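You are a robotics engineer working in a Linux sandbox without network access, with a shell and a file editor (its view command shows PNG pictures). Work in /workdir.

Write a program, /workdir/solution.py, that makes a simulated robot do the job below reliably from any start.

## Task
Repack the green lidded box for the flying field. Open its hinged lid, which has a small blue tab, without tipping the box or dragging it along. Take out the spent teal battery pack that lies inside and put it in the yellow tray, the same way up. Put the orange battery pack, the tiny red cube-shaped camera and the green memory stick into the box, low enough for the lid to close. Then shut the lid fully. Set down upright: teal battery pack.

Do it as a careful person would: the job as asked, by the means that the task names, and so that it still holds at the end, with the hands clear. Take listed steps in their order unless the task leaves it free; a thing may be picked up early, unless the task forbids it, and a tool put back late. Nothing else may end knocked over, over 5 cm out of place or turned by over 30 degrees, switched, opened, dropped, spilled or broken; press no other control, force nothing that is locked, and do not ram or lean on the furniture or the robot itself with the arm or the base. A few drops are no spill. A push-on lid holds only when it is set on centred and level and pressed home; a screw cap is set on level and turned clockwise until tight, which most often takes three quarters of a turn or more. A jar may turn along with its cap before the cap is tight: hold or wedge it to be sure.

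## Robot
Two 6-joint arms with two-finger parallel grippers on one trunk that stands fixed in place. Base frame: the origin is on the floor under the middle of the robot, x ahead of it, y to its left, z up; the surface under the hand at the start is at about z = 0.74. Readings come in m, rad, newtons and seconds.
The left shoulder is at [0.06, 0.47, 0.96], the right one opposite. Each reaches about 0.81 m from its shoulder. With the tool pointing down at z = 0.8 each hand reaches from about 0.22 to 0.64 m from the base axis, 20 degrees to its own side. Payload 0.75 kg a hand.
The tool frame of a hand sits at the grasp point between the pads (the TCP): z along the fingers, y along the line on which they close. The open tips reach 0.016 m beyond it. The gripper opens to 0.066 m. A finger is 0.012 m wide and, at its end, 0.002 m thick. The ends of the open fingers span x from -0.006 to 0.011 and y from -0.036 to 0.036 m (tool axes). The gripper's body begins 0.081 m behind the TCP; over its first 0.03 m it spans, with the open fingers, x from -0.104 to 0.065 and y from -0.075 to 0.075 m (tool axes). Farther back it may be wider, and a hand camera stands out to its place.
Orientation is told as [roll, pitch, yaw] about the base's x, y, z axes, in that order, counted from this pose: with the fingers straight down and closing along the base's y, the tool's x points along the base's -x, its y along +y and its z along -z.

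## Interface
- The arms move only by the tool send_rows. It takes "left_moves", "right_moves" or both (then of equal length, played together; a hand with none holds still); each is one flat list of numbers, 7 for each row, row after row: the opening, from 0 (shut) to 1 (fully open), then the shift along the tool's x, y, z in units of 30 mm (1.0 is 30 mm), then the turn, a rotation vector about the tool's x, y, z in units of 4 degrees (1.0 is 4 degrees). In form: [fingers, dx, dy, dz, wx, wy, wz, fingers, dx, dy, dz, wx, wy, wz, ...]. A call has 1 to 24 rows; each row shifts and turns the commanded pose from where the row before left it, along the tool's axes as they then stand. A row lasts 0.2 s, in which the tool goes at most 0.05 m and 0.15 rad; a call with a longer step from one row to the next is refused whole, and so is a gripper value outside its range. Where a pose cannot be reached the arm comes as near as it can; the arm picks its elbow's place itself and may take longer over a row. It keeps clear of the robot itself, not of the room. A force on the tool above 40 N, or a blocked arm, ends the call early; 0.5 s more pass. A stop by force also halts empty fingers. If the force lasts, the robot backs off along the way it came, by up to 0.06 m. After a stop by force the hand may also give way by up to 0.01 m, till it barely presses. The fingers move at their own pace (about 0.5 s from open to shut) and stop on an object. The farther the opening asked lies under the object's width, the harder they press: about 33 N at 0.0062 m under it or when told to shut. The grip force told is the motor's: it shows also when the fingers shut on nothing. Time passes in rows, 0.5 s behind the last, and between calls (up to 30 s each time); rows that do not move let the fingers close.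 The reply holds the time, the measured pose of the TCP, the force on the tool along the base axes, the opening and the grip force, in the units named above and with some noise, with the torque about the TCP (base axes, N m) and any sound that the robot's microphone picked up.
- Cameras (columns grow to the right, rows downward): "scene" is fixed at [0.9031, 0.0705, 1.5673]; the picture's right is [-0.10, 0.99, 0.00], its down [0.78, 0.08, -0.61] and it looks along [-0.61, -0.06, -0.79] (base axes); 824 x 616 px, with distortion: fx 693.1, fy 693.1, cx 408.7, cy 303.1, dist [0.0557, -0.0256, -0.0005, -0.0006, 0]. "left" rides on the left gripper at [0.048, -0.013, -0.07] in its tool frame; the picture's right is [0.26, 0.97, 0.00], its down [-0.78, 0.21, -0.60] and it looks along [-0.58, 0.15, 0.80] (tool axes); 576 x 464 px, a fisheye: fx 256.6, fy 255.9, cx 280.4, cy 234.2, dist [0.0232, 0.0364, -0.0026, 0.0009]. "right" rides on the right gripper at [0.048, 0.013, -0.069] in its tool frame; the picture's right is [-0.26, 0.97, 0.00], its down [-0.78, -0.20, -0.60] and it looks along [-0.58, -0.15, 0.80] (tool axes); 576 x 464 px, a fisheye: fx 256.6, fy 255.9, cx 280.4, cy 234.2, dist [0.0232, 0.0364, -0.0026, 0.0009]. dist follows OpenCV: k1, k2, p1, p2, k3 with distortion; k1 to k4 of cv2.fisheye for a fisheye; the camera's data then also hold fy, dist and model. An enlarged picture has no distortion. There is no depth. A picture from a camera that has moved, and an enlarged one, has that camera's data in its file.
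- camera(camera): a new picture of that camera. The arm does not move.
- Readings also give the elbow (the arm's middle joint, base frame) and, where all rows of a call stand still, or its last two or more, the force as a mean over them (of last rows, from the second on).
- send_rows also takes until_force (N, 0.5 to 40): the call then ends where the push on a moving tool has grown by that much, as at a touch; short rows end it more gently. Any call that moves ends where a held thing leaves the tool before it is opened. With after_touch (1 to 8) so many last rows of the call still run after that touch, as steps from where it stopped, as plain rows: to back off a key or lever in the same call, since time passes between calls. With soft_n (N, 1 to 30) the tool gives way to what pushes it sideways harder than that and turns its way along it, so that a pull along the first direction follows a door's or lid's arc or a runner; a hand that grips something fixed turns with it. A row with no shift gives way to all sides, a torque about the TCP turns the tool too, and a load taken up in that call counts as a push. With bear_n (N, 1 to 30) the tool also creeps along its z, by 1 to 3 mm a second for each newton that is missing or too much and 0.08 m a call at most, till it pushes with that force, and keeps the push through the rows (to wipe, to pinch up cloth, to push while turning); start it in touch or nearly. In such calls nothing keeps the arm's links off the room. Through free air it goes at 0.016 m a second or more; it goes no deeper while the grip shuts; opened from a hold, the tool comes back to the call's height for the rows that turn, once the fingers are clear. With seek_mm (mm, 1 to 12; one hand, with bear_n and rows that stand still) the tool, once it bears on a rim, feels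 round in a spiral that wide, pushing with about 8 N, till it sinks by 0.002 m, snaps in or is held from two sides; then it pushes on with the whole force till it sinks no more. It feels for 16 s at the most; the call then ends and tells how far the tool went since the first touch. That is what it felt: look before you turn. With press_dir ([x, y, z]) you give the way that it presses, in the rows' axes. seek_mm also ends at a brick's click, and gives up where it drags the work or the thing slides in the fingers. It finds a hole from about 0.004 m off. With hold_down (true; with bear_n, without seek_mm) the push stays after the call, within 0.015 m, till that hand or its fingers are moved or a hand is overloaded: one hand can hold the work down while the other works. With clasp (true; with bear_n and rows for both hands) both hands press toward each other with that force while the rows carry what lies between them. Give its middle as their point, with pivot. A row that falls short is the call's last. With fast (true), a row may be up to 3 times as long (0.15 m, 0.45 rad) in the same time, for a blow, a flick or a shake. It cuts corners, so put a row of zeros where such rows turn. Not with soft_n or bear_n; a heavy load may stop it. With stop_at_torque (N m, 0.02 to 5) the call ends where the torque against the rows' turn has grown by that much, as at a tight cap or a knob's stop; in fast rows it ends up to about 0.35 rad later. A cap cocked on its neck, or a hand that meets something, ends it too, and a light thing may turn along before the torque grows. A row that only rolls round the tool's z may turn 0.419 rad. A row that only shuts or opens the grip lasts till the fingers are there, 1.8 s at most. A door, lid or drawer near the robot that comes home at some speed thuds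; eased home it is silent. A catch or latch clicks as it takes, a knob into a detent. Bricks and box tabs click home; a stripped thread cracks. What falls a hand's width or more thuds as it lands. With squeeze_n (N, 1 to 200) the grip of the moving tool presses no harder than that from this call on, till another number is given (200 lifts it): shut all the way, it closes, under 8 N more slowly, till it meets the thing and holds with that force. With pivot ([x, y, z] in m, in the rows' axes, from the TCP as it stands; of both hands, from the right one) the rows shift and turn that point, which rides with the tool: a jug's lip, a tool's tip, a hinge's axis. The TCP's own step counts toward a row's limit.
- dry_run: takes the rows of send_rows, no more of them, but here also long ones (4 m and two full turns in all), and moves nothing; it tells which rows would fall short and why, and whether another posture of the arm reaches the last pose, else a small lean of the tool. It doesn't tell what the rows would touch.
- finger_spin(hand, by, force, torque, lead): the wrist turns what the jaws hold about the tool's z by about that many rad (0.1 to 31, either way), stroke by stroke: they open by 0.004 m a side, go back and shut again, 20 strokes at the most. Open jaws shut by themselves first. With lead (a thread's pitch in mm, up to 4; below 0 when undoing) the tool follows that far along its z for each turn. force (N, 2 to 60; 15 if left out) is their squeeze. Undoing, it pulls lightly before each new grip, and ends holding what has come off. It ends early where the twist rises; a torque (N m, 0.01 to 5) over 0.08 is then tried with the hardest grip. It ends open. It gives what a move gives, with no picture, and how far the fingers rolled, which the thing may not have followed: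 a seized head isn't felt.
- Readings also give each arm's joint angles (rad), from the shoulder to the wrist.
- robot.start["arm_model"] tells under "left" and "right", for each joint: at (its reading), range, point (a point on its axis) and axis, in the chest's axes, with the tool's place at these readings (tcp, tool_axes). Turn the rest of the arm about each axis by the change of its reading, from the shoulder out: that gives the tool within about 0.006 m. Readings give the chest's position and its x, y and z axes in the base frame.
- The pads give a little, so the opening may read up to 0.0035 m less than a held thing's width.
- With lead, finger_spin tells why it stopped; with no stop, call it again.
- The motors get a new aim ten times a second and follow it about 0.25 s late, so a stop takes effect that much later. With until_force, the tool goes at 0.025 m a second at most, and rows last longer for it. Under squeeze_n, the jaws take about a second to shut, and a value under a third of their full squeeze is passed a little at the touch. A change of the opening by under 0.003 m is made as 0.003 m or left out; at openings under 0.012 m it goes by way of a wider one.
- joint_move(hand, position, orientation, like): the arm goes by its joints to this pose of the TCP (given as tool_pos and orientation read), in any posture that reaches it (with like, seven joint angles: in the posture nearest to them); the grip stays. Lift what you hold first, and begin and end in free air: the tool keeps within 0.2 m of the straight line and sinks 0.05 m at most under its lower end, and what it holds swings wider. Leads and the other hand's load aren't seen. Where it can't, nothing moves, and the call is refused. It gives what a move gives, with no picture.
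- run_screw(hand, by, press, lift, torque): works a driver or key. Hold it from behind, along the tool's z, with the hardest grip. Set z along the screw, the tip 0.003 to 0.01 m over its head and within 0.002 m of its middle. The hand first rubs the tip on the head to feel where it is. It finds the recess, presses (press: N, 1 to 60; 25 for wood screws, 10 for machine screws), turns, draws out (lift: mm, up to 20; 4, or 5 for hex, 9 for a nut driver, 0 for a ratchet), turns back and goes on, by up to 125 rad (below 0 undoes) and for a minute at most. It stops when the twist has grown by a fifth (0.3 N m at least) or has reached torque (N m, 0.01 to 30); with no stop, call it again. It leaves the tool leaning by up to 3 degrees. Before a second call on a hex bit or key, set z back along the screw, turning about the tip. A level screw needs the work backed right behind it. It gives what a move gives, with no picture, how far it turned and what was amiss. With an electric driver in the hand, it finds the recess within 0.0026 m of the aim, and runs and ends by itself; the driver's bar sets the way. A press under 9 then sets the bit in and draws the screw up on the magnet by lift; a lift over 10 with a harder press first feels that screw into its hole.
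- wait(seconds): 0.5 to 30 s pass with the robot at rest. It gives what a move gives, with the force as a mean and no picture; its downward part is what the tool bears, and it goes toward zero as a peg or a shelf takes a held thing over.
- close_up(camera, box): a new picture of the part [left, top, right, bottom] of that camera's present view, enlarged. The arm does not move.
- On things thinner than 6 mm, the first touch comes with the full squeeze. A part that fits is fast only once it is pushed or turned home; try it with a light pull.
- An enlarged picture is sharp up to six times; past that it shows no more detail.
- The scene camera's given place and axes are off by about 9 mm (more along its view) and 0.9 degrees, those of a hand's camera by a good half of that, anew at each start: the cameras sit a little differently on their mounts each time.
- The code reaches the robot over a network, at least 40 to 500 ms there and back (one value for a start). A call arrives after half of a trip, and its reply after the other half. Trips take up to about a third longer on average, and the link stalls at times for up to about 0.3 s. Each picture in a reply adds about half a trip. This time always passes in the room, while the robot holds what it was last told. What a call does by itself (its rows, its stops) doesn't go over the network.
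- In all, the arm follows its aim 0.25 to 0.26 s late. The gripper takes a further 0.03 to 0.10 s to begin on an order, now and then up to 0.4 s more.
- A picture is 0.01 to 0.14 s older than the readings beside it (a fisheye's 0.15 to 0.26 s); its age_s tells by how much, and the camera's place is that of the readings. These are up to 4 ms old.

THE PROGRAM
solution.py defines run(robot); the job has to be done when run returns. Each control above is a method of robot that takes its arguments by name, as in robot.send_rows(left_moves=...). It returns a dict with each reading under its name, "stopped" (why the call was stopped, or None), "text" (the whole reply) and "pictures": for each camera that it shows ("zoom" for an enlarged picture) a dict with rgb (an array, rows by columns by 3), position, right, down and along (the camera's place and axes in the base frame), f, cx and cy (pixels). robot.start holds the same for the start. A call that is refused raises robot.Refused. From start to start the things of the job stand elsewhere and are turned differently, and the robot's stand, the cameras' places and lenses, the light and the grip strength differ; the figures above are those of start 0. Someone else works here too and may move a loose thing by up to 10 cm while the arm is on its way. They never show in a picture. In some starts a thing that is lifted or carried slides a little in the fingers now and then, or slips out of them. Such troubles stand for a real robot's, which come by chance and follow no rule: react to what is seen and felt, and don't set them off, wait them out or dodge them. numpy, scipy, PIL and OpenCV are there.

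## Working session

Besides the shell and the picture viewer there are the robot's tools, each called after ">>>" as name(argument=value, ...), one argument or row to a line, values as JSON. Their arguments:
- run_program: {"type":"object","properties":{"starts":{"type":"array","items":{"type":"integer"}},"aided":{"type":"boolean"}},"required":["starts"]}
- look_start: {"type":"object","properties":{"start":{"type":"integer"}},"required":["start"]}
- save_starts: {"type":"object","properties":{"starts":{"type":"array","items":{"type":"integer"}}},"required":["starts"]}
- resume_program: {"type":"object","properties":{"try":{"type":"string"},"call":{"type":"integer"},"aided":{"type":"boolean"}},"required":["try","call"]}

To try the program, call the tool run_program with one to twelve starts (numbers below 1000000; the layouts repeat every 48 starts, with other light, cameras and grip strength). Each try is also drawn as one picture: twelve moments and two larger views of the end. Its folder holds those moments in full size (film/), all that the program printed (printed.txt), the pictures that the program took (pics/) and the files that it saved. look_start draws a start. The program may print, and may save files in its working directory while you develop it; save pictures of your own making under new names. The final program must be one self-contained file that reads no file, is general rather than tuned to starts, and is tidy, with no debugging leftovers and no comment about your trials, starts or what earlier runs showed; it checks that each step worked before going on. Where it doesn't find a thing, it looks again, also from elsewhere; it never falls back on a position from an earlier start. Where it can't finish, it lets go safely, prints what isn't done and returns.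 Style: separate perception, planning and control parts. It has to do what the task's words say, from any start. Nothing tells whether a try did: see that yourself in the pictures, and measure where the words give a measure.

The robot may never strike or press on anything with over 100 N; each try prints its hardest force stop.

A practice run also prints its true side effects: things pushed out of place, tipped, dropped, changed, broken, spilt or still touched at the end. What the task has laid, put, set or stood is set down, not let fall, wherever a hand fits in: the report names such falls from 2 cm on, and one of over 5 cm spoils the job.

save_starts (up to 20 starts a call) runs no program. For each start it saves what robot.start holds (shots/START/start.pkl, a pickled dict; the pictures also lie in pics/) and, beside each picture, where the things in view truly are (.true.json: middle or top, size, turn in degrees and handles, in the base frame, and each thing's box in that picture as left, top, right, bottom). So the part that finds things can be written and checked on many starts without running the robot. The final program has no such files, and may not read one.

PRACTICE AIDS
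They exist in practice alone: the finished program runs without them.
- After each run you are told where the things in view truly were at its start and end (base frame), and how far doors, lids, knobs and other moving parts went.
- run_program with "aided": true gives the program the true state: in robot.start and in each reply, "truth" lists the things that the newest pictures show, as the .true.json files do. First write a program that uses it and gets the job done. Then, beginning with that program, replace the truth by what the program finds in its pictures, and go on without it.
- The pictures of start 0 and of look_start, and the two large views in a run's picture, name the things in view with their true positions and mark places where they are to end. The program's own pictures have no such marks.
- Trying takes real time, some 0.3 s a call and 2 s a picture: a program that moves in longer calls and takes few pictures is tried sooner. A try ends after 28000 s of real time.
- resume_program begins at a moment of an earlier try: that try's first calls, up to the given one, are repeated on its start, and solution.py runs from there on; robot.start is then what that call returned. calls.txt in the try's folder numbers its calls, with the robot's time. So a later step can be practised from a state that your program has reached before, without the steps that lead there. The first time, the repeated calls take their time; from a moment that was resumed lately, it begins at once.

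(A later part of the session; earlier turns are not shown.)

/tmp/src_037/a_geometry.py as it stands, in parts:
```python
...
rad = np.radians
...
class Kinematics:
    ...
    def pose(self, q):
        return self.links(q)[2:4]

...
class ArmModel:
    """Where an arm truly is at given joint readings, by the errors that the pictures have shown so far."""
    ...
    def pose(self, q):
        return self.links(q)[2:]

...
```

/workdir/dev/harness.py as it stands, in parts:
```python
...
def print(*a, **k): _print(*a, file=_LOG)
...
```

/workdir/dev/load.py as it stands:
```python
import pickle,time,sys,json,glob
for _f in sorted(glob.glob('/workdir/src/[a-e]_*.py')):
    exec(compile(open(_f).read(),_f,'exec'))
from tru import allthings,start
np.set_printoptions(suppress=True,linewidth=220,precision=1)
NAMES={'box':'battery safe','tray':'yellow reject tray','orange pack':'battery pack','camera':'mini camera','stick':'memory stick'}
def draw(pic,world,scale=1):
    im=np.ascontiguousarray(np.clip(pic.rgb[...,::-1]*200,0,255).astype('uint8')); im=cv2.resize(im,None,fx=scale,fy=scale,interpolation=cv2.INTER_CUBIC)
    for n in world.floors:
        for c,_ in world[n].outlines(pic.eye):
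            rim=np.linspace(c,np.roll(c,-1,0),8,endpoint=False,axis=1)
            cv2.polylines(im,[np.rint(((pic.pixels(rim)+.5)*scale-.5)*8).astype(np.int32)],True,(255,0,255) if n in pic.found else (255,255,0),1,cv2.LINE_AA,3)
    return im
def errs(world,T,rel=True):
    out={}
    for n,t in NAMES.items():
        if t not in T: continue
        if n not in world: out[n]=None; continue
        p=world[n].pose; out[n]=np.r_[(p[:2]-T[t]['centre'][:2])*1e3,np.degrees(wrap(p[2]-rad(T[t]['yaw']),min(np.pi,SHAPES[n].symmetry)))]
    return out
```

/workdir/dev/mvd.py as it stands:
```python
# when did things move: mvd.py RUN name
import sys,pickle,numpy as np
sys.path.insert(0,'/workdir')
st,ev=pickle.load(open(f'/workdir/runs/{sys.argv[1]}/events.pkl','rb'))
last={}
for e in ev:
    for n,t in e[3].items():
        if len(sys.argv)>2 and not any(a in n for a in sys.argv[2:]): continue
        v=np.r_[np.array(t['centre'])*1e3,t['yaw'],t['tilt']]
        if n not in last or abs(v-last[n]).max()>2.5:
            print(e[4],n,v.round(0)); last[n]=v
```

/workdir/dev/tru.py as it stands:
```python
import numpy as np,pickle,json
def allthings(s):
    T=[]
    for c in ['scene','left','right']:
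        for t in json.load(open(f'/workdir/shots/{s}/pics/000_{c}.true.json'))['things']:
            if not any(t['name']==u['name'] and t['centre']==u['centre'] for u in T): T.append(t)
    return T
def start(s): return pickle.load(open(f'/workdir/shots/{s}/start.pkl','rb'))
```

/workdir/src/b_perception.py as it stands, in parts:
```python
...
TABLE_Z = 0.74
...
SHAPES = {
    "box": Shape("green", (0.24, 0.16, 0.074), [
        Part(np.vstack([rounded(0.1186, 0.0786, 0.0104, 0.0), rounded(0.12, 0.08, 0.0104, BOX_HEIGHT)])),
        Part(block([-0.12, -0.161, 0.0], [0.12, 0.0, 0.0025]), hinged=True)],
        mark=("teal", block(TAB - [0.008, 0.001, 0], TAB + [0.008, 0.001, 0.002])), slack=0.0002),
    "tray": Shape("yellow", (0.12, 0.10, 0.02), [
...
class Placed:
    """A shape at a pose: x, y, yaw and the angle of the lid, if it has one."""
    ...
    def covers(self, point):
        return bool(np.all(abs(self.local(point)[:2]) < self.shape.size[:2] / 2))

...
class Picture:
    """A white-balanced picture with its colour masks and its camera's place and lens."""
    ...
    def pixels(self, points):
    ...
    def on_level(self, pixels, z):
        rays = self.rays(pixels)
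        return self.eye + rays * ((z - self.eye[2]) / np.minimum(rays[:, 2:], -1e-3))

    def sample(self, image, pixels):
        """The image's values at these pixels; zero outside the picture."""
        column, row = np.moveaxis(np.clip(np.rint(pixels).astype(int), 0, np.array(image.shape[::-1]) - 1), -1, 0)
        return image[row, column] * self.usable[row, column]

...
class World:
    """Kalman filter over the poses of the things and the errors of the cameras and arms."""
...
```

```bash
cd /workdir; cat src/d_control.py; cat dev/harness.py; cat dev/fs.py dev/ok.py dev/lg.sh; ./mk.sh final; grep -n "trace\|_tb" solution.py
```

```text
# ----------------------------------------------------------------------------
# Control
# ----------------------------------------------------------------------------

ROW_SHIFT, ROW_TURN, MOST_ROWS = 0.03, rad(4), 24


class Arm:
    """One arm: where it is (q), where it is meant to be (goal), and what it is told in order to get there (aim)."""

    SAG = np.array([0, 3.18, 1.5, 19, 9, 0]) * 1e-3
    PLAY = np.array([2.5, 11, 7, 3, 3.4, 3.2]) * 1e-3
    PLAY_BY_WEIGHT = np.array([0, 1.2, 0, 0, 0, 0]) * 1e-3
    STIFFNESS = np.array([172.0, 320.0, 370.0, 62.0, 130.0, 30.0])

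    def __init__(self, model, start):
        self.model, self.kin, self.side = model, model.kin, model.side
        self.read(start)
        self.opening = self.width
        self.forget_command()

    def read(self, reply):
        self.q, self.width = self.model.joints(reply), reply[self.side + "_width"]

    def forget_command(self):
        """After a stop the robot takes the pose that it has reached as its command."""
        self.aim, self.goal = self.q.copy(), self.q.copy()
        self.way, self.trim, self.load = np.zeros((3, 6))

    def point(self, local=np.zeros(3), q=None):
        position, tool = self.model.pose(self.q if q is None else q)
        return position + tool @ local

    def lag(self, local=np.zeros(3)):
        """How far a point of the tool is from where it is meant to be."""
        return self.point(local) - self.point(local, self.goal)

    def shifted(self, shift, step=0.02):
        """A straight path from the goal on; it stands still if the arm cannot go that way."""
        path = self.model.line(self.goal, self.point(q=self.goal) + shift, step=step)
        return self.goal[None] if path is None else path

    def push(self, force, local=np.zeros(3)):
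        """From the next move on, stay where the arm now is and let a point of the tool push with this force."""
        lever = self.model.pose(self.q)[1] @ local
        self.load = self.kin.jacobian(self.q).T @ np.r_[force, np.cross(lever, force)]
        self.goal, self.way, self.trim = self.q.copy(), np.zeros(6), np.zeros(6)

    def aim_for(self, q):
        """The command that brings the joints to q against sag and friction, there to push as wanted."""
        self.way = np.where(abs(q - self.goal) > 3e-4, np.sign(q - self.goal), self.way)
        self.goal, weight = q, self.kin.weight(q)
        friction = self.way * (self.PLAY + self.PLAY_BY_WEIGHT * abs(weight))
        return q - self.SAG * weight + friction + self.load / self.STIFFNESS + self.trim

    def step_to(self, aim):
        """The shift and turn, in the tool's axes, from the present command to another."""
        (p0, p1), (r0, r1) = self.kin.pose(np.array([self.aim, aim]))
        return r0.T @ (p1 - p0), turn_vector(r0.T @ r1)

    def rows_needed(self, aim):
        shift, swing = self.step_to(aim)
        return int(max(np.linalg.norm(shift) / 0.045, np.linalg.norm(swing) / 0.135)) + 1

    def row(self, aim):
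        shift, swing = self.step_to(aim)
        self.aim = aim
        return [float(v) for v in (np.clip(self.opening / OPEN_WIDTH, 0, 1), *shift / ROW_SHIFT, *swing / ROW_TURN)]


class Rig:
    """Both arms and the link to the robot."""

    def __init__(self, robot, models):
        self.robot, self.text = robot, ""
        self.arms = {model: Arm(model, robot.start) for model in models}

    def take(self, reply):
        self.text = reply["text"]
        for arm in self.arms.values():
            arm.read(reply)
            if reply["stopped"]:
                arm.forget_command()
        return not reply["stopped"]

    def picture(self, camera):
        return self.robot.camera(camera=camera)["pictures"][camera]

    def move(self, paths, slow=1):
        """Play {arm: joint path} together, with at least `slow` rows to a pose; False if the robot stopped early."""
        rows = {arm: [] for arm in paths}
        for index in range(max(len(path) for path in paths.values())):
            aims = {arm: arm.aim_for(path[min(index, len(path) - 1)]) for arm, path in paths.items()}
            count = max(slow, *(arm.rows_needed(aim) for arm, aim in aims.items()))
            for arm, aim in aims.items():
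                rows[arm] += [arm.row(between) for between in np.linspace(arm.aim, aim, count + 1)[1:]]
        for first in range(0, len(rows[arm]), MOST_ROWS):
            moves = {arm.side + "_moves": sum(own[first:first + MOST_ROWS], []) for arm, own in rows.items()}
            if not self.take(self.robot.send_rows(**moves)):
                return False
        return True

    def hold(self, arm, rows=1):
        return self.move({arm: [arm.goal]}, rows)

    def set_opening(self, arm, opening):
        arm.opening = opening
        return self.hold(arm, 3)

    def align(self, arm):
        """Have the robot's command, which the rows only change, set to a known pose: the present one."""
        q = arm.q
        position, tool = arm.kin.pose(q)
        orientation = Rotation.from_matrix(tool @ DOWN).as_euler("xyz")
        reached = self.take(self.robot.joint_move(hand=arm.side, position=position.tolist(),
                                                  orientation=orientation.tolist(), like=arm.kin.to_reading(q)))
        arm.forget_command()
        arm.aim = q if reached else arm.q

    def settle(self, arm, tolerance=0.0012):
        """In free air, take out what the arm still lacks of its goal."""
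        for _ in range(3):
            if np.linalg.norm(arm.lag(TIP)) < tolerance:
                break
            lack = arm.goal - arm.q
            arm.trim = np.clip(arm.trim + 0.8 * lack * (np.sign(lack) == arm.way), -0.03, 0.03)
            goal, arm.goal = arm.goal, arm.goal - lack * (abs(lack) > 0.002)
            if not self.move({arm: [goal]}):
                return False
        return True

# ---- development harness ----
import pickle as _pk, time as _tm, traceback as _tb
np.set_printoptions(suppress=True, linewidth=250, precision=1)
_LOG = open('log.txt', 'w', buffering=1)
_TXT = open('texts.txt', 'w', buffering=1)
_print = print
def print(*a, **k): _print(*a, file=_LOG)
_S = dict(truth={}, events=[], calls=0, last=None, worker=None)
_NM = {'box':'battery safe','tray':'yellow reject tray','orange pack':'orange','teal pack':'teal','camera':'mini camera','stick':'memory stick'}
def _note(reply):
    for t in reply.get('truth') or []:
        n = t['name']
        if n == 'battery pack': n = 'teal' if max(t['size'][2], sorted(t['size'])[1]) > 0.041 else 'orange'
        _S['truth'][n] = t
def _state():
    T = _S['truth']
    if 'battery safe' not in T: return ''
    b = T['battery safe']; _S.setdefault('b0', np.array(b['centre']))
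    return 'box %s y%.0f t%.0f lid %.1f' % ((np.array(b['centre']) - _S['b0']) * 1e3, b['yaw'], b['tilt'], T.get('battery safe lid', {}).get('now', -1))
def trace(*a):
    r = _S['last']
    print('[%d]' % _S['calls'], *a, '|', *(['F', np.array(r['right_wrist_force']).round(), np.array(r['left_wrist_force']).round()] if r and a[0] in ('catch','press') else []), _state())
class _Spy:
    def __init__(s, robot): s.r, s.start, s.Refused = robot, robot.start, robot.Refused; _note(s.start)
    def __getattr__(s, k):
        def f(**kw):
            _S['calls'] += 1
            r = getattr(s.r, k)(**kw); _note(r)
            if 'left_tool_pos' in r:
                _S['last'] = r; _print('[%d]' % _S['calls'], k, r['text'], file=_TXT)
                x = [l for l in r['text'].split('\n') if l and not l.startswith(('left', 'right', 'chest', 't:', 'stops so far'))]
                if x or r['stopped']: print('[%d]' % _S['calls'], '!!', (r['stopped'] or '')[:110], x if not r['stopped'] else [l for l in x if r['stopped'] not in l], np.array(r['right_wrist_force']).round(), np.array(r['left_wrist_force']).round(), _state())
            return r
        return f
def _c(x): return x.side if isinstance(x, ArmModel) else dict(held=x.name, side=x.model.side, corners=x.corners, origin=x.origin, axes=x.axes) if isinstance(x, Grasp) else x
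def _wrap(name):
    old = getattr(World, name)
    def f(self, *a, **k):
        out = old(self, *a, **k)
        _S['events'].append((name, [_c(x) for x in a], {n: _c(x) for n, x in k.items()}, dict(_S['truth']), _S['calls']))
        if name == 'observe':
            T = _S['truth']; s = ''
            for n in out.found:
                if n == 'seam': s += ' seam'; continue
                p = self[n].pose; t = T.get(_NM[n])
                if t is None: s += ' %s(%.0f,%.0f,%.0f)' % (n[:3], p[0]*1e3, p[1]*1e3, np.degrees(p[2])); continue
                c = np.array(t['centre'][:2]); y = rad(t['yaw'])
                if n == 'camera': y -= np.pi / 2; c = c - 0.0055 * np.array([np.cos(y), np.sin(y)])
                s += ' %s(%.0f,%.0f,%.0f)' % (n[:3], *(p[:2] - c) * 1e3, np.degrees(wrap(p[2] - y, 2*np.pi if n in ('box','camera') else np.pi)))
                if n == 'box': s += 'lid%.1f/%.1f' % (np.degrees(p[3]), T.get('battery safe lid', {}).get('now', -1))
            print('[%d]' % _S['calls'], 'see', a[1].side if len(a) > 1 and a[1] else 'scene', s)
        return out
    setattr(World, name, f)
for _n in ('observe', 'below_seam', 'disturb', 'expect', 'forget'): _wrap(_n)
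_run = run
def run(robot):
    t0 = _tm.time()
    try: _run(_Spy(robot))
    except Exception: _tb.print_exc(file=_LOG); _print(_tb.format_exc()[-300:])
    print('calls', _S['calls'], 'real %.0f' % (_tm.time() - t0), 'sim', _S['last'] and _S['last']['t'], _state())
    st = {k: v for k, v in robot.start.items() if k != 'pictures'}
    _pk.dump((st, _S['events']), open('events.pkl', 'wb'))
# summary of full runs: fs.py RUN [starts] ; V=1 for more
import sys,glob,re,os
for f in sorted(glob.glob(f'/workdir/runs/{sys.argv[1]}_start*/log.txt'),key=lambda f:int(re.search(r'start(\d+)',f)[1])):
    s=re.search(r'start(\d+)',f)[1]
    if len(sys.argv)>2 and s not in sys.argv[2:]: continue
    out=[]
    for l in open(f):
        l=l.rstrip(); m=re.match(r'\[(\d+)\] (\S+) ?(.*)',l)
        if not m:
            if l.startswith(('Not done','The box','calls','  File','Trace')) or 'Error' in l: out.append(l[:150])
            continue
        n,k,r=m.groups(); a=r.split('|')[0].strip()
        if k=='SETBACK': out.append(f'<{n} {a[:70]}>')
        elif k=='!!':
            if 'heard' in a and a.startswith('['): out.append('{%s %s}'%(n,re.search(r"heard: ([^']*)",a)[1][:25]))
            else: out.append('{%s %s}'%(n,a[:60]))
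        elif k=='pick':
            w=a.split(); out.append(f"{w[0][:3]}:{'L' if 'left' in a else 'R'}{w[-3]}/{w[-2]}"+('S' if w[-1]=='True' else ''))
        elif k=='stroke': w=a.split(); out.append(f'lid{w[2]}:{w[0][0].upper()}{w[1]}')
        elif k=='clamp' and float(a.split()[0])>20: out.append('catch')
    print(s,' '.join(out))
# true end state: ok.py RUN
import sys,pickle,glob,re,numpy as np
for f in sorted(glob.glob(f'/workdir/runs/{sys.argv[1]}_start*/events.pkl'),key=lambda f:int(re.search(r'start(\d+)',f)[1])):
    st,ev=pickle.load(open(f,'rb')); T=ev[-1][3]; s=re.search(r'start(\d+)',f)[1]
    def loc(n,h):
        a=np.radians(T[h]['yaw']); d=np.array(T[n]['centre'])-T[h]['centre']; return 1e3*np.array([d[0]*np.cos(a)+d[1]*np.sin(a),-d[0]*np.sin(a)+d[1]*np.cos(a),T[n]['centre'][2]-0.74])
    o=[]
    for n,h in (('teal','yellow reject tray'),('orange','battery safe'),('mini camera','battery safe'),('memory stick','battery safe')):
        if n not in T: o.append(n+' ?'); continue
        o.append('%s(%.0f,%.0f,%.0f)'%(n[-6:],*loc(n,h))+('TILT%.0f'%T[n]['tilt'] if T[n]['tilt']>2 else ''))
    tilt=max(e[3]['battery safe']['tilt'] for e in ev if 'battery safe' in e[3])
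    tr=[e[3]['yellow reject tray']['centre'] for e in ev if 'yellow reject tray' in e[3]]
    print(s,*o,'lid',T['battery safe lid']['now'],'boxtilt',tilt,'tray moved %.0f'%(1e3*np.linalg.norm(np.subtract(tr[0],tr[-1]))))
#!/bin/bash
# lg.sh RUN_startS from to
grep -v "catch\|below\|clamp\|Setback:" /workdir/runs/$1/log.txt | sed 's/| box.*//' | awk -F'[][]' -v a=$2 -v b=$3 '$2>=a && $2<=b' | cut -c1-${4:-130}
2044 solution.py
```

>>> run_program(
  starts=[67,68],
)

```text
start 67: the program ran to its end; ended at 418 s after 235 calls; force stops 0; side effects: none; picture: runs/040_start67/film.png
truly, at the start (base frame, m): battery safe lid middle [0.503, -0.051, 0.813], turned to -0.0 degrees (shut 0.0, open 115.0); yellow reject tray middle [0.356, -0.295, 0.75], turned 176.0 degrees; battery pack middle [0.268, -0.179, 0.759], turned 2.0 degrees; battery safe middle [0.503, -0.05, 0.775], turned 0.0 degrees; mini camera middle [0.286, 0.06, 0.749], turned 10.0 degrees; memory stick middle [0.351, 0.022, 0.744], turned 96.0 degrees; capacitor middle [0.279, 0.282, 0.751], turned 45.0 degrees; paper cup middle [0.401, 0.345, 0.786], turned 133.0 degrees
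truly, at the end (base frame, m): battery safe lid middle [0.499, -0.042, 0.813], turned to -0.0 degrees (shut 0.0, open 115.0); battery pack middle [0.368, -0.307, 0.766], turned -99.0 degrees; yellow reject tray middle [0.356, -0.297, 0.75], turned 175.0 degrees; battery pack middle [0.561, -0.023, 0.763], turned -147.0 degrees; battery safe middle [0.499, -0.041, 0.775], turned 2.0 degrees; mini camera middle [0.451, -0.011, 0.753], turned -13.0 degrees; memory stick middle [0.482, -0.054, 0.748], turned 94.0 degrees; paper cup middle [0.401, 0.345, 0.786], turned 133.0 degrees; capacitor middle [0.279, 0.282, 0.751], turned 45.0 degrees; half-built quadcopter middle [0.563, 0.434, 0.758], turned 63.0 degrees
truly, parts that move: battery safe lid turns from 0 (shut) to 115 (open) degrees: -0 at the start, -0 to 107.2 on the way, -0 at the end
The box is repacked and shut.

start 68: the program ran to its end; ended at 490 s after 267 calls; force stops 0; side effects: none; picture: runs/040_start68/film.png
truly, at the start (base frame, m): battery safe lid middle [0.486, -0.101, 0.813], turned to -0.0 degrees (shut 0.0, open 115.0); yellow reject tray middle [0.426, -0.307, 0.75], turned -57.0 degrees; battery pack middle [0.276, -0.13, 0.759], turned 99.0 degrees; battery safe middle [0.486, -0.1, 0.775], turned 0.0 degrees; mini camera middle [0.31, 0.021, 0.749], turned -13.0 degrees; memory stick middle [0.389, 0.032, 0.744], turned 90.0 degrees; capacitor middle [0.229, 0.232, 0.751], turned 45.0 degrees; paper cup middle [0.351, 0.295, 0.786], turned 133.0 degrees; capacitor middle [0.287, 0.353, 0.751], turned 96.0 degrees
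truly, at the end (base frame, m): battery safe lid middle [0.486, -0.097, 0.813], turned to -0.0 degrees (shut 0.0, open 115.0); battery pack middle [0.426, -0.305, 0.766], turned -56.0 degrees; yellow reject tray middle [0.428, -0.307, 0.75], turned -57.0 degrees; battery safe middle [0.486, -0.096, 0.775], turned 3.0 degrees; mini camera middle [0.418, -0.064, 0.753], turned 91.0 degrees; memory stick middle [0.429, -0.111, 0.748], turned 93.0 degrees; paper cup middle [0.351, 0.295, 0.786], turned 133.0 degrees; capacitor middle [0.287, 0.353, 0.751], turned 96.0 degrees; half-built quadcopter middle [0.513, 0.384, 0.758], turned 63.0 degrees; capacitor middle [0.229, 0.232, 0.751], turned 45.0 degrees; power lead middle [0.534, 0.6, 0.744], turned -26.0 degrees
truly, parts that move: battery safe lid turns from 0 (shut) to 115 (open) degrees: -0 at the start, -0 to 105.4 on the way, -0 at the end
Setback: the camera does not lie as planned
The box is repacked and shut.
```

View /workdir/runs/040_start68/film.png

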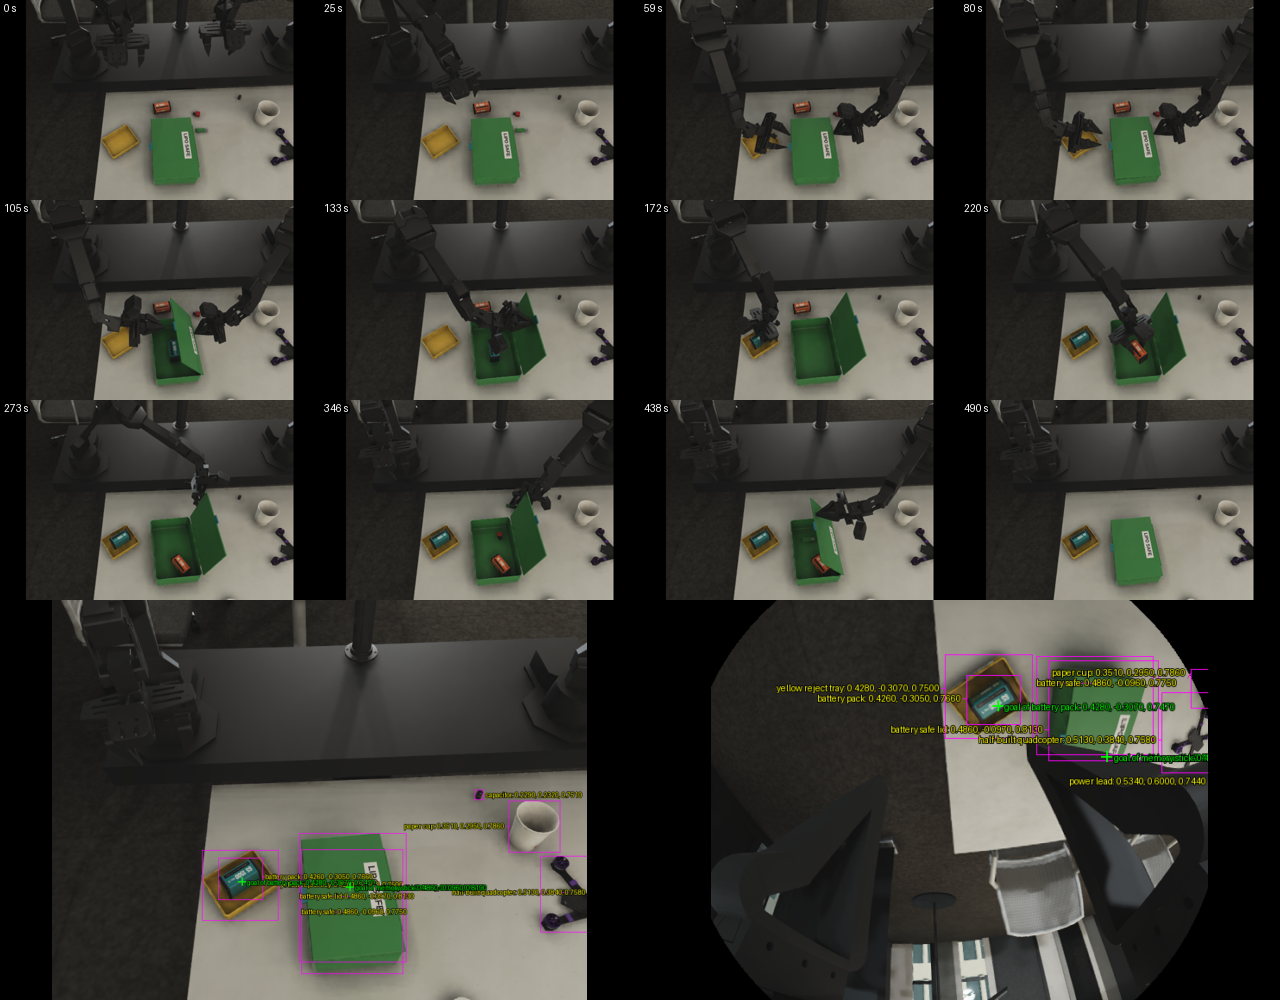

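```bash
cd /workdir; cp solution.py /tmp/final_040.py; ls runs/040_start68 runs/040_start68/film; ls runs/040_start68/pics | wc -l; du -sh runs; df -h /workdir | tail -1
```

```text
runs/040_start68:
calls.txt
film
film.png
pics
printed.txt
solution.py

runs/040_start68/film:
00_0s.png
01_25s.png
02_59s.png
03_80s.png
04_105s.png
05_133s.png
06_172s.png
07_220s.png
08_273s.png
09_346s.png
10_438s.png
11_490s.png
90
3.7G	runs
/dev/vda        252G  5.4G   76G   7% /
```

```bash
cd /workdir; python dev/fs.py 039 11 18 7; cat dev/rp.py; dev/lg.sh 039_start11 200 330 | tail -60
```

```text
7 catch lid58:R3.1 lid105:R2.5 tea:R3.0/4.0 ora:R2.8/9.6 cam:L2.0/8.4 sti:R5.3/7.2 <177 the stick does not lie as planned> sti:R30.3/32.3 lid58:L0.6 lid0:L1.8 {223 click} The box is repacked and shut. calls 232 real 670 sim 462.5 box [-6.  8.  0.] y3 t0 lid -0.0
11 catch lid58:R2.9 lid105:R1.5 tea:R1.9/2.4 ora:R1.8/8.1 cam:R2.0/6.6 sti:R0.2/3.2 <198 the stick is not where it was set down> <270 the stick is nowhere to be seen> lid58:L1.0 lid0:R4.7 {300 click} The box is repacked and shut. calls 310 real 919 sim 667.6 box [-4.  3.  0.] y4 t0 lid -0.0
18 catch lid58:R6.0 lid105:L4.7 tea:L0.3/2.7S tea:R0.0/0.2 ora:L0.6/2.8 cam:L0.6/2.1 sti:L2.9/4.1 {216 stopped in row 20 (left hand): the held thing left the tool;} <216 the left arm was stopped> sti:L2.8/6.3 lid58:L0.5 lid0:L1.1 {321 click} The box is repacked and shut. calls 332 real 1008 sim 743.5 box [-4. 10.  0.] y3 t0 lid -0.0
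# replay perception: rp.py RUN [calls to draw...]   (env Q=1: only large errors)
from load import *
import os,types
NM={'box':'battery safe','tray':'yellow reject tray','orange pack':'orange','teal pack':'teal','camera':'mini camera','stick':'memory stick'}
def replay(run,show=(),quiet=False,hook=None):
    st,ev=pickle.load(open(glob.glob(f'/workdir/runs/{run}'+('' if run.endswith('/') else '*/')+'events.pkl')[0],'rb'))
    M={k:ArmModel(st,k) for k in('left','right')}; w=World(list(M.values())); ims=[]
    def c(x):
        if isinstance(x,str) and x in M: return M[x]
        if isinstance(x,dict) and 'held' in x: return types.SimpleNamespace(name=x['held'],model=M[x['side']],corners=x['corners'],origin=x['origin'],axes=x['axes'])
        return x
    for name,a,k,T,call in ev:
        a=[c(x) for x in a]; k={n:c(x) for n,x in k.items()}
        if hook: hook(w,name,a,k,call)
        if name=='disturb' and k: a,k=[k['lid']],{}
        if name=='seam_height': name='below_seam'
        out=getattr(w,name)(*a,**k)
        if name!='observe': continue
        s=''; bad=False
        b=w['box'].pose[:2]-T['battery safe']['centre'][:2] if 'box' in w and 'battery safe' in T else np.zeros(2)
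        for n in out.found:
            if n=='seam': s+=' seam'; continue
            p=w[n].pose; t=T.get(NM[n])
            if t is None: s+=' %s?'%n[:3]; continue
            cc=np.array(t['centre'][:2]); y=rad(t['yaw'])
            if n=='camera': y-=np.pi/2; cc=cc-0.0055*np.array([np.cos(y),np.sin(y)])
            e=(p[:2]-cc-(b if n!='box' else 0))*1e3; ey=np.degrees(wrap(p[2]-y,2*np.pi if n in('box','camera') else np.pi))
            s+=' %s(%.0f,%.0f,%.0f)'%(n[:3],*e,ey); bad|=np.hypot(*e)>(15 if n=='box' else 10) or abs(ey)>5
            if n=='box':
                L=T.get('battery safe lid',{}).get('now',-1); s+='lid%.1f/%.1f'%(np.degrees(p[3]),L); bad|=abs(np.degrees(p[3])-L)>(1 if L<5 else 4)
        if bad and call>0 or not quiet or call in show: print(run,call,a[1].side if len(a)>1 and a[1] else 'scene',s)
        if call in show:
            im=draw(out,w); im[~out.usable]=im[~out.usable]//2+np.uint8([60,0,0]); ims.append(cv2.resize(im,(int(im.shape[1]*464/im.shape[0]),464),interpolation=cv2.INTER_AREA))
        if show and call>=max(show): break
    if ims:
        rows=[np.hstack(ims[i:i+3]) for i in range(0,len(ims),3)]; W=max(r.shape[1] for r in rows)
        cv2.imwrite('/workdir/v/a.png',np.vstack([np.pad(r,((0,0),(0,W-r.shape[1]),(0,0))) for r in rows]))
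    return w
if __name__=='__main__':
    replay(sys.argv[1],[int(a) for a in sys.argv[2:]],quiet=bool(os.environ.get('Q')) or len(sys.argv)>2)
[201] see scene  box(1,2,0)lid105.4/105.2 tra(-0,2,-0) ora(-0,1,0) tea(-2,-2,1) cam(-1,2,1)
[204] see right  box(1,3,0)lid105.4/105.2 tra(0,1,-1) ora(1,-1,-0) cam(-0,1,-1)
[209] see left  box(1,3,0)lid105.4/105.2 tra(-1,1,-1) ora(1,-0,0) tea(-1,-2,0) cam(-1,0,-5)
[214] see right  box(1,2,0)lid105.4/105.2 tra(-1,0,-1) ora(1,-1,0) tea(-0,-1,-0)
[219] see left  box(0,2,0)lid105.4/105.2 tra(-1,1,-0) ora(2,1,-0) tea(0,-2,-0)
[224] see right  box(0,3,0)lid105.4/105.2 tra(-2,-0,-1) ora(0,-0,-0) tea(-1,-1,1) cam(-2,0,-5)
[229] see left  box(0,3,0)lid105.4/105.2 tra(-2,1,-1) tea(-0,-1,1)
[234] see right  box(-0,3,0)lid105.4/105.2 tra(-1,0,-0) tea(-0,0,0) cam(-1,-0,-7)
[239] see left  box(-0,2,0)lid105.4/105.2 tra(-1,1,-1) tea(0,-1,0)
[245] see right  box(0,2,0)lid105.5/105.2 tra(-2,1,-1) tea(-1,-0,0)
[249] see left  box(1,2,0)lid105.5/105.2 tra(-3,0,-1) ora(-1,-0,-2) tea(-1,-1,0)
[253] see right  box(1,2,0)lid105.5/105.2 tra(-1,2,-1) ora(-1,1,-0) cam(-1,1,-5)
[257] see left 
[260] see left  box(0,2,0)lid105.5/105.2
[265] see right  box(1,2,0)lid105.5/105.2 ora(-1,1,-0)
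[270] see left  box(0,2,0)lid105.5/105.2
[270] SETBACK the stick is nowhere to be seen  
[272] see scene  box(0,2,0)lid105.5/105.2 tra(-0,2,-0) ora(-1,1,1) tea(-2,-2,0) cam(-1,1,-5)
[275] see right  box(0,3,0)lid105.5/105.2 tra(-0,1,-0) ora(-0,-1,0) cam(-1,-0,-6)
[280] see left  box(0,3,0)lid105.5/105.2 tra(-1,2,-0) ora(1,-0,-0) tea(-1,-1,1) sti(33,48,-30) cam(-2,1,-8)
[283] see scene  box(0,3,0)lid105.4/105.2 tra(-0,2,-0) ora(-1,1,1) tea(-2,-2,1) cam(-2,1,-8)
[283] stroke left 1.0 58 
[288] led [ 0.   0.8 -0.4] 
[290] see scene  box(0,1,0)lid58.0/56.5 tra(-0,2,-0) tea(-2,-2,-1)
[292] stroke right 4.7 0 
[300] !!  ['heard: click'] [-12. -13.   6.] [ 5. -2.  0.] box [-4.  3.  0.] y4 t0 lid 0.5
[300] led [1.4 2.8 5.7] 
[307] see right  box(0,1,0)lid0.0/-0.0 seam tra(-1,1,-1) tea(-2,0,0)
[310] see scene  box(-1,1,0)lid0.0/-0.0 tra(-0,2,-1) tea(-2,-1,0)
```

```bash
cd /workdir/dev; export OMP_NUM_THREADS=1; python rp.py 039_start11/ 194 198 204 209 214 280
```

```text
039_start11/ 173 right  box(-0,1,0)lid105.2/105.2 tra(-1,-1,-0) ora(47,1,-37) sti(-5,-1,-0)
039_start11/ 198 right  box(0,1,0)lid105.4/105.2 ora(1,-0,-1) cam(-1,-0,1)
039_start11/ 204 right  box(1,3,0)lid105.4/105.2 tra(-1,-2,-1) ora(-0,-3,-0) cam(-1,-2,-1)
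039_start11/ 209 left  box(1,3,0)lid105.4/105.2 tra(-1,-1,-1) ora(0,-3,0) tea(-1,-4,0) cam(-2,-2,-5)
039_start11/ 214 right  box(1,2,0)lid105.4/105.2 tra(-1,-2,-1) ora(0,-3,0) tea(-1,-3,-0)
039_start11/ 234 right  box(-0,3,0)lid105.4/105.2 tra(-1,-2,-0) tea(-0,-2,0) cam(-1,-3,-7)
039_start11/ 275 right  box(0,3,0)lid105.5/105.2 tra(-0,-2,-0) ora(-0,-3,0) cam(-1,-3,-6)
039_start11/ 280 left  box(0,3,0)lid105.5/105.2 tra(-1,-1,-0) ora(1,-3,-0) tea(-1,-4,1) sti(33,46,-30) cam(-2,-2,-8)
```

View /workdir/v/a.png

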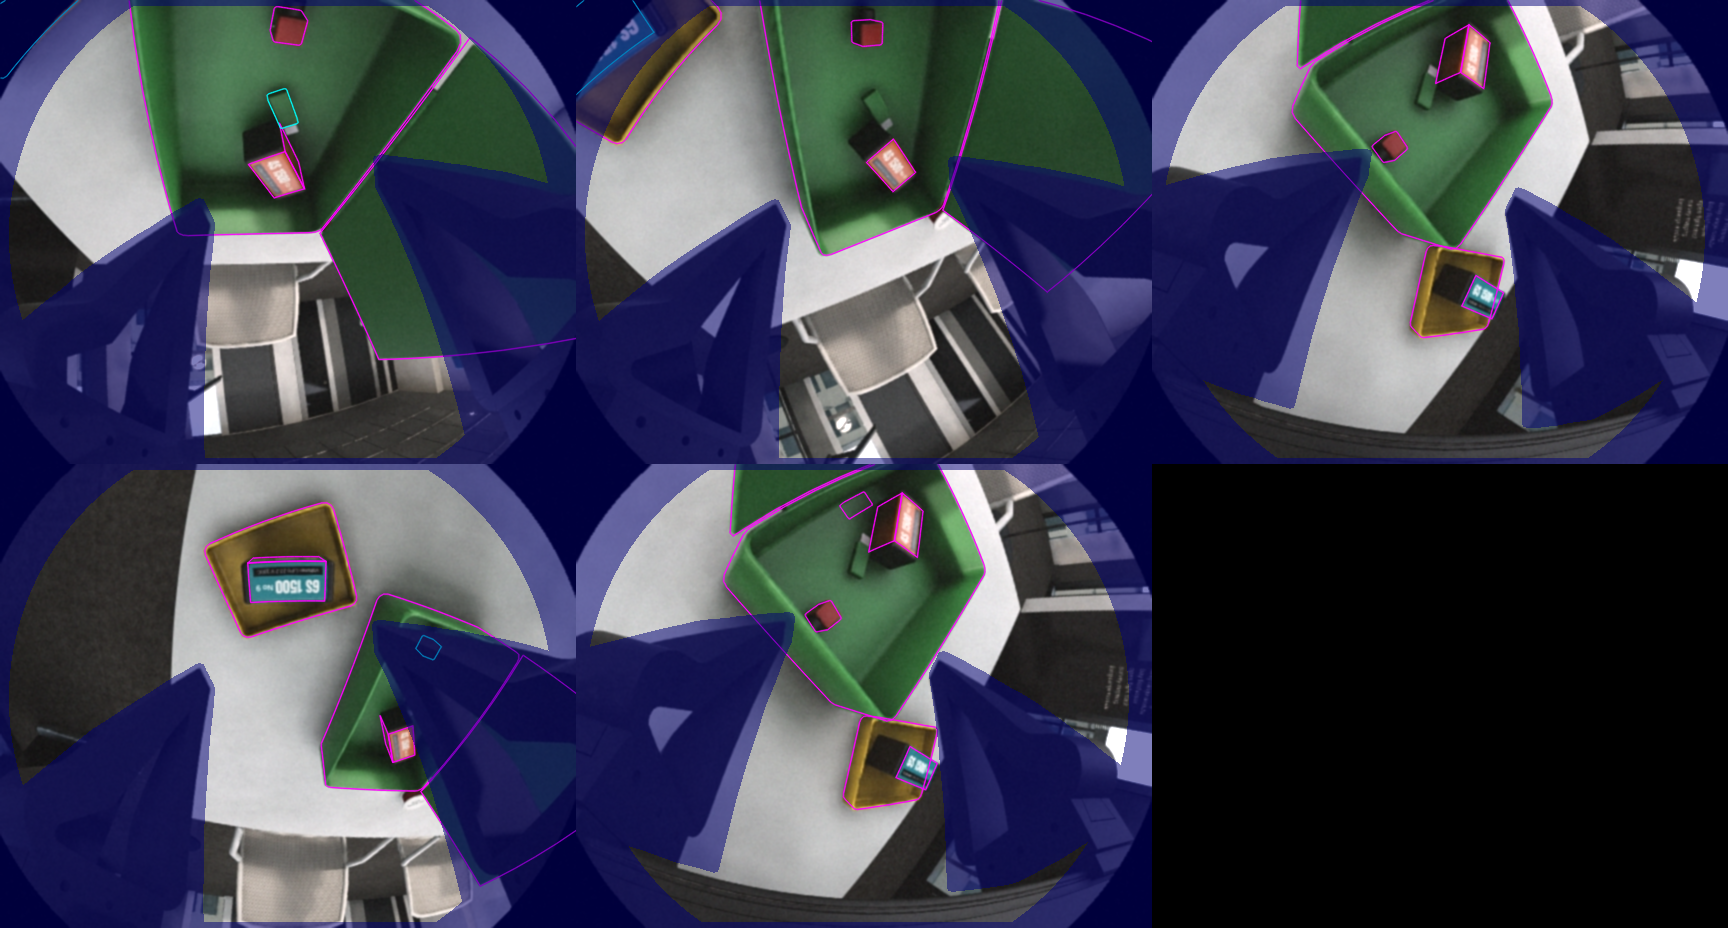

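```bash
cd /workdir/dev; export OMP_NUM_THREADS=1; cat load.py; python mvd.py 039_start11 orange; cat > mkin.py <<'EOF'
# dump all views into the open box with the filter's state: mkin.py RUN...
from rp import *
import rp
out=[]
for run in sys.argv[1:]:
  for d in sorted(glob.glob(f'/workdir/runs/{run}_start*/events.pkl')):
    r=d.split('/')[-2]
    st,ev=pickle.load(open(d,'rb'))
    M={k:ArmModel(st,k) for k in('left','right')}; w=World(list(M.values()))
    def c(x):
        if isinstance(x,str) and x in M: return M[x]
        if isinstance(x,dict) and 'held' in x: return types.SimpleNamespace(name=x['held'],model=M[x['side']],corners=x['corners'],origin=x['origin'],axes=x['axes'])
        return x
    for name,a,k,T,call in ev:
        a=[c(x) for x in a]; k={n:c(x) for n,x in k.items()}
        p=getattr(w,name)(*a,**k)
        if name=='observe' and 'box' in w and w['box'].pose[3]>rad(80):
            held=a[4] if len(a)>4 else k.get('held')
            out.append(dict(run=r,call=call,data=a[0],eye=p.eye,axes=p.axes,usable=np.packbits(p.usable),things={n:(w[n].pose,w[n].floor) for n in w.floors},T=T,held=held and held.name,found=p.found))
    print(r,len(out),flush=True)
pickle.dump(out,open('/tmp/in_%s.pkl'%sys.argv[1],'wb'))
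EOF
(python mkin.py 038 > /tmp/a.log 2>&1 &) ; time python mkin.py 039 | tail -2; cat /tmp/a.log | tail -1
```

```text
import pickle,time,sys,json,glob
for _f in sorted(glob.glob('/workdir/src/[a-e]_*.py')):
    exec(compile(open(_f).read(),_f,'exec'))
from tru import allthings,start
np.set_printoptions(suppress=True,linewidth=220,precision=1)
NAMES={'box':'battery safe','tray':'yellow reject tray','orange pack':'battery pack','camera':'mini camera','stick':'memory stick'}
def draw(pic,world,scale=1):
    im=np.ascontiguousarray(np.clip(pic.rgb[...,::-1]*200,0,255).astype('uint8')); im=cv2.resize(im,None,fx=scale,fy=scale,interpolation=cv2.INTER_CUBIC)
    for n in world.floors:
        for c,_ in world[n].outlines(pic.eye):
            rim=np.linspace(c,np.roll(c,-1,0),8,endpoint=False,axis=1)
            cv2.polylines(im,[np.rint(((pic.pixels(rim)+.5)*scale-.5)*8).astype(np.int32)],True,(255,0,255) if n in pic.found else (255,255,0),1,cv2.LINE_AA,3)
    return im
def errs(world,T,rel=True):
    out={}
    for n,t in NAMES.items():
        if t not in T: continue
        if n not in world: out[n]=None; continue
        p=world[n].pose; out[n]=np.r_[(p[:2]-T[t]['centre'][:2])*1e3,np.degrees(wrap(p[2]-rad(T[t]['yaw']),min(np.pi,SHAPES[n].symmetry)))]
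    return out
0 orange [ 272. -127.  759. -138.    0.]
122 orange [ 272. -126.  759. -145.    1.]
128 orange [554. -48. 850.  39.   1.]
136 orange [581. -29. 763.  41.   0.]
192 orange [588. -25. 763.  38.   0.]
039_start8 261
039_start9 279
038_start6 134
real	2m12.835s
user	2m5.981s
sys	0m4.809s
```

```bash
cd /workdir/dev; export OMP_NUM_THREADS=1; cat > pl.py <<'EOF'
from load import *
D=pickle.load(open('/tmp/in_038.pkl','rb'))+pickle.load(open('/tmp/in_039.pkl','rb'))
tiles=[]
for d in D:
    T=d['T']; s=T.get('memory stick'); 
    if not s or d['held']=='stick': continue
    box=Placed(SHAPES['box'],*d['things']['box'])
    c=np.array(s['centre'])
    if not(box.covers(c) and c[2]<0.755 and c[2]>0.746): continue
    p=Picture(d['data']); p.eye,p.axes=d['eye'],d['axes']
    u=np.unpackbits(d['usable'])[:p.value.size].reshape(p.value.shape)>0
    px=p.pixels(c)[0]; mouth=p.on_level(px,TABLE_Z+0.07)[0]
    if not box.covers(mouth) or not p.sample(u,px): continue
    r=int(0.05/np.linalg.norm(c-p.eye)*p.focal[0])
    im=np.clip(p.rgb[...,::-1]*230,0,255).astype('uint8')
    t=cv2.resize(cv2.getRectSubPix(im,(2*r,2*r),tuple(map(float,px))),(120,120),interpolation=cv2.INTER_CUBIC)
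    cv2.putText(t,d['run'][9:]+':%d'%d['call']+(' Y' if 'stick' in d['found'] else ''),(2,10),0,0.35,(255,255,255)); tiles.append(t)
print(len(tiles))
tiles+= [0*tiles[0]]*(-len(tiles)%12)
cv2.imwrite('/workdir/v/a.png',np.vstack([np.hstack(tiles[i:i+12]) for i in range(0,len(tiles),12)]))
EOF
python pl.py
```

```text
53
```

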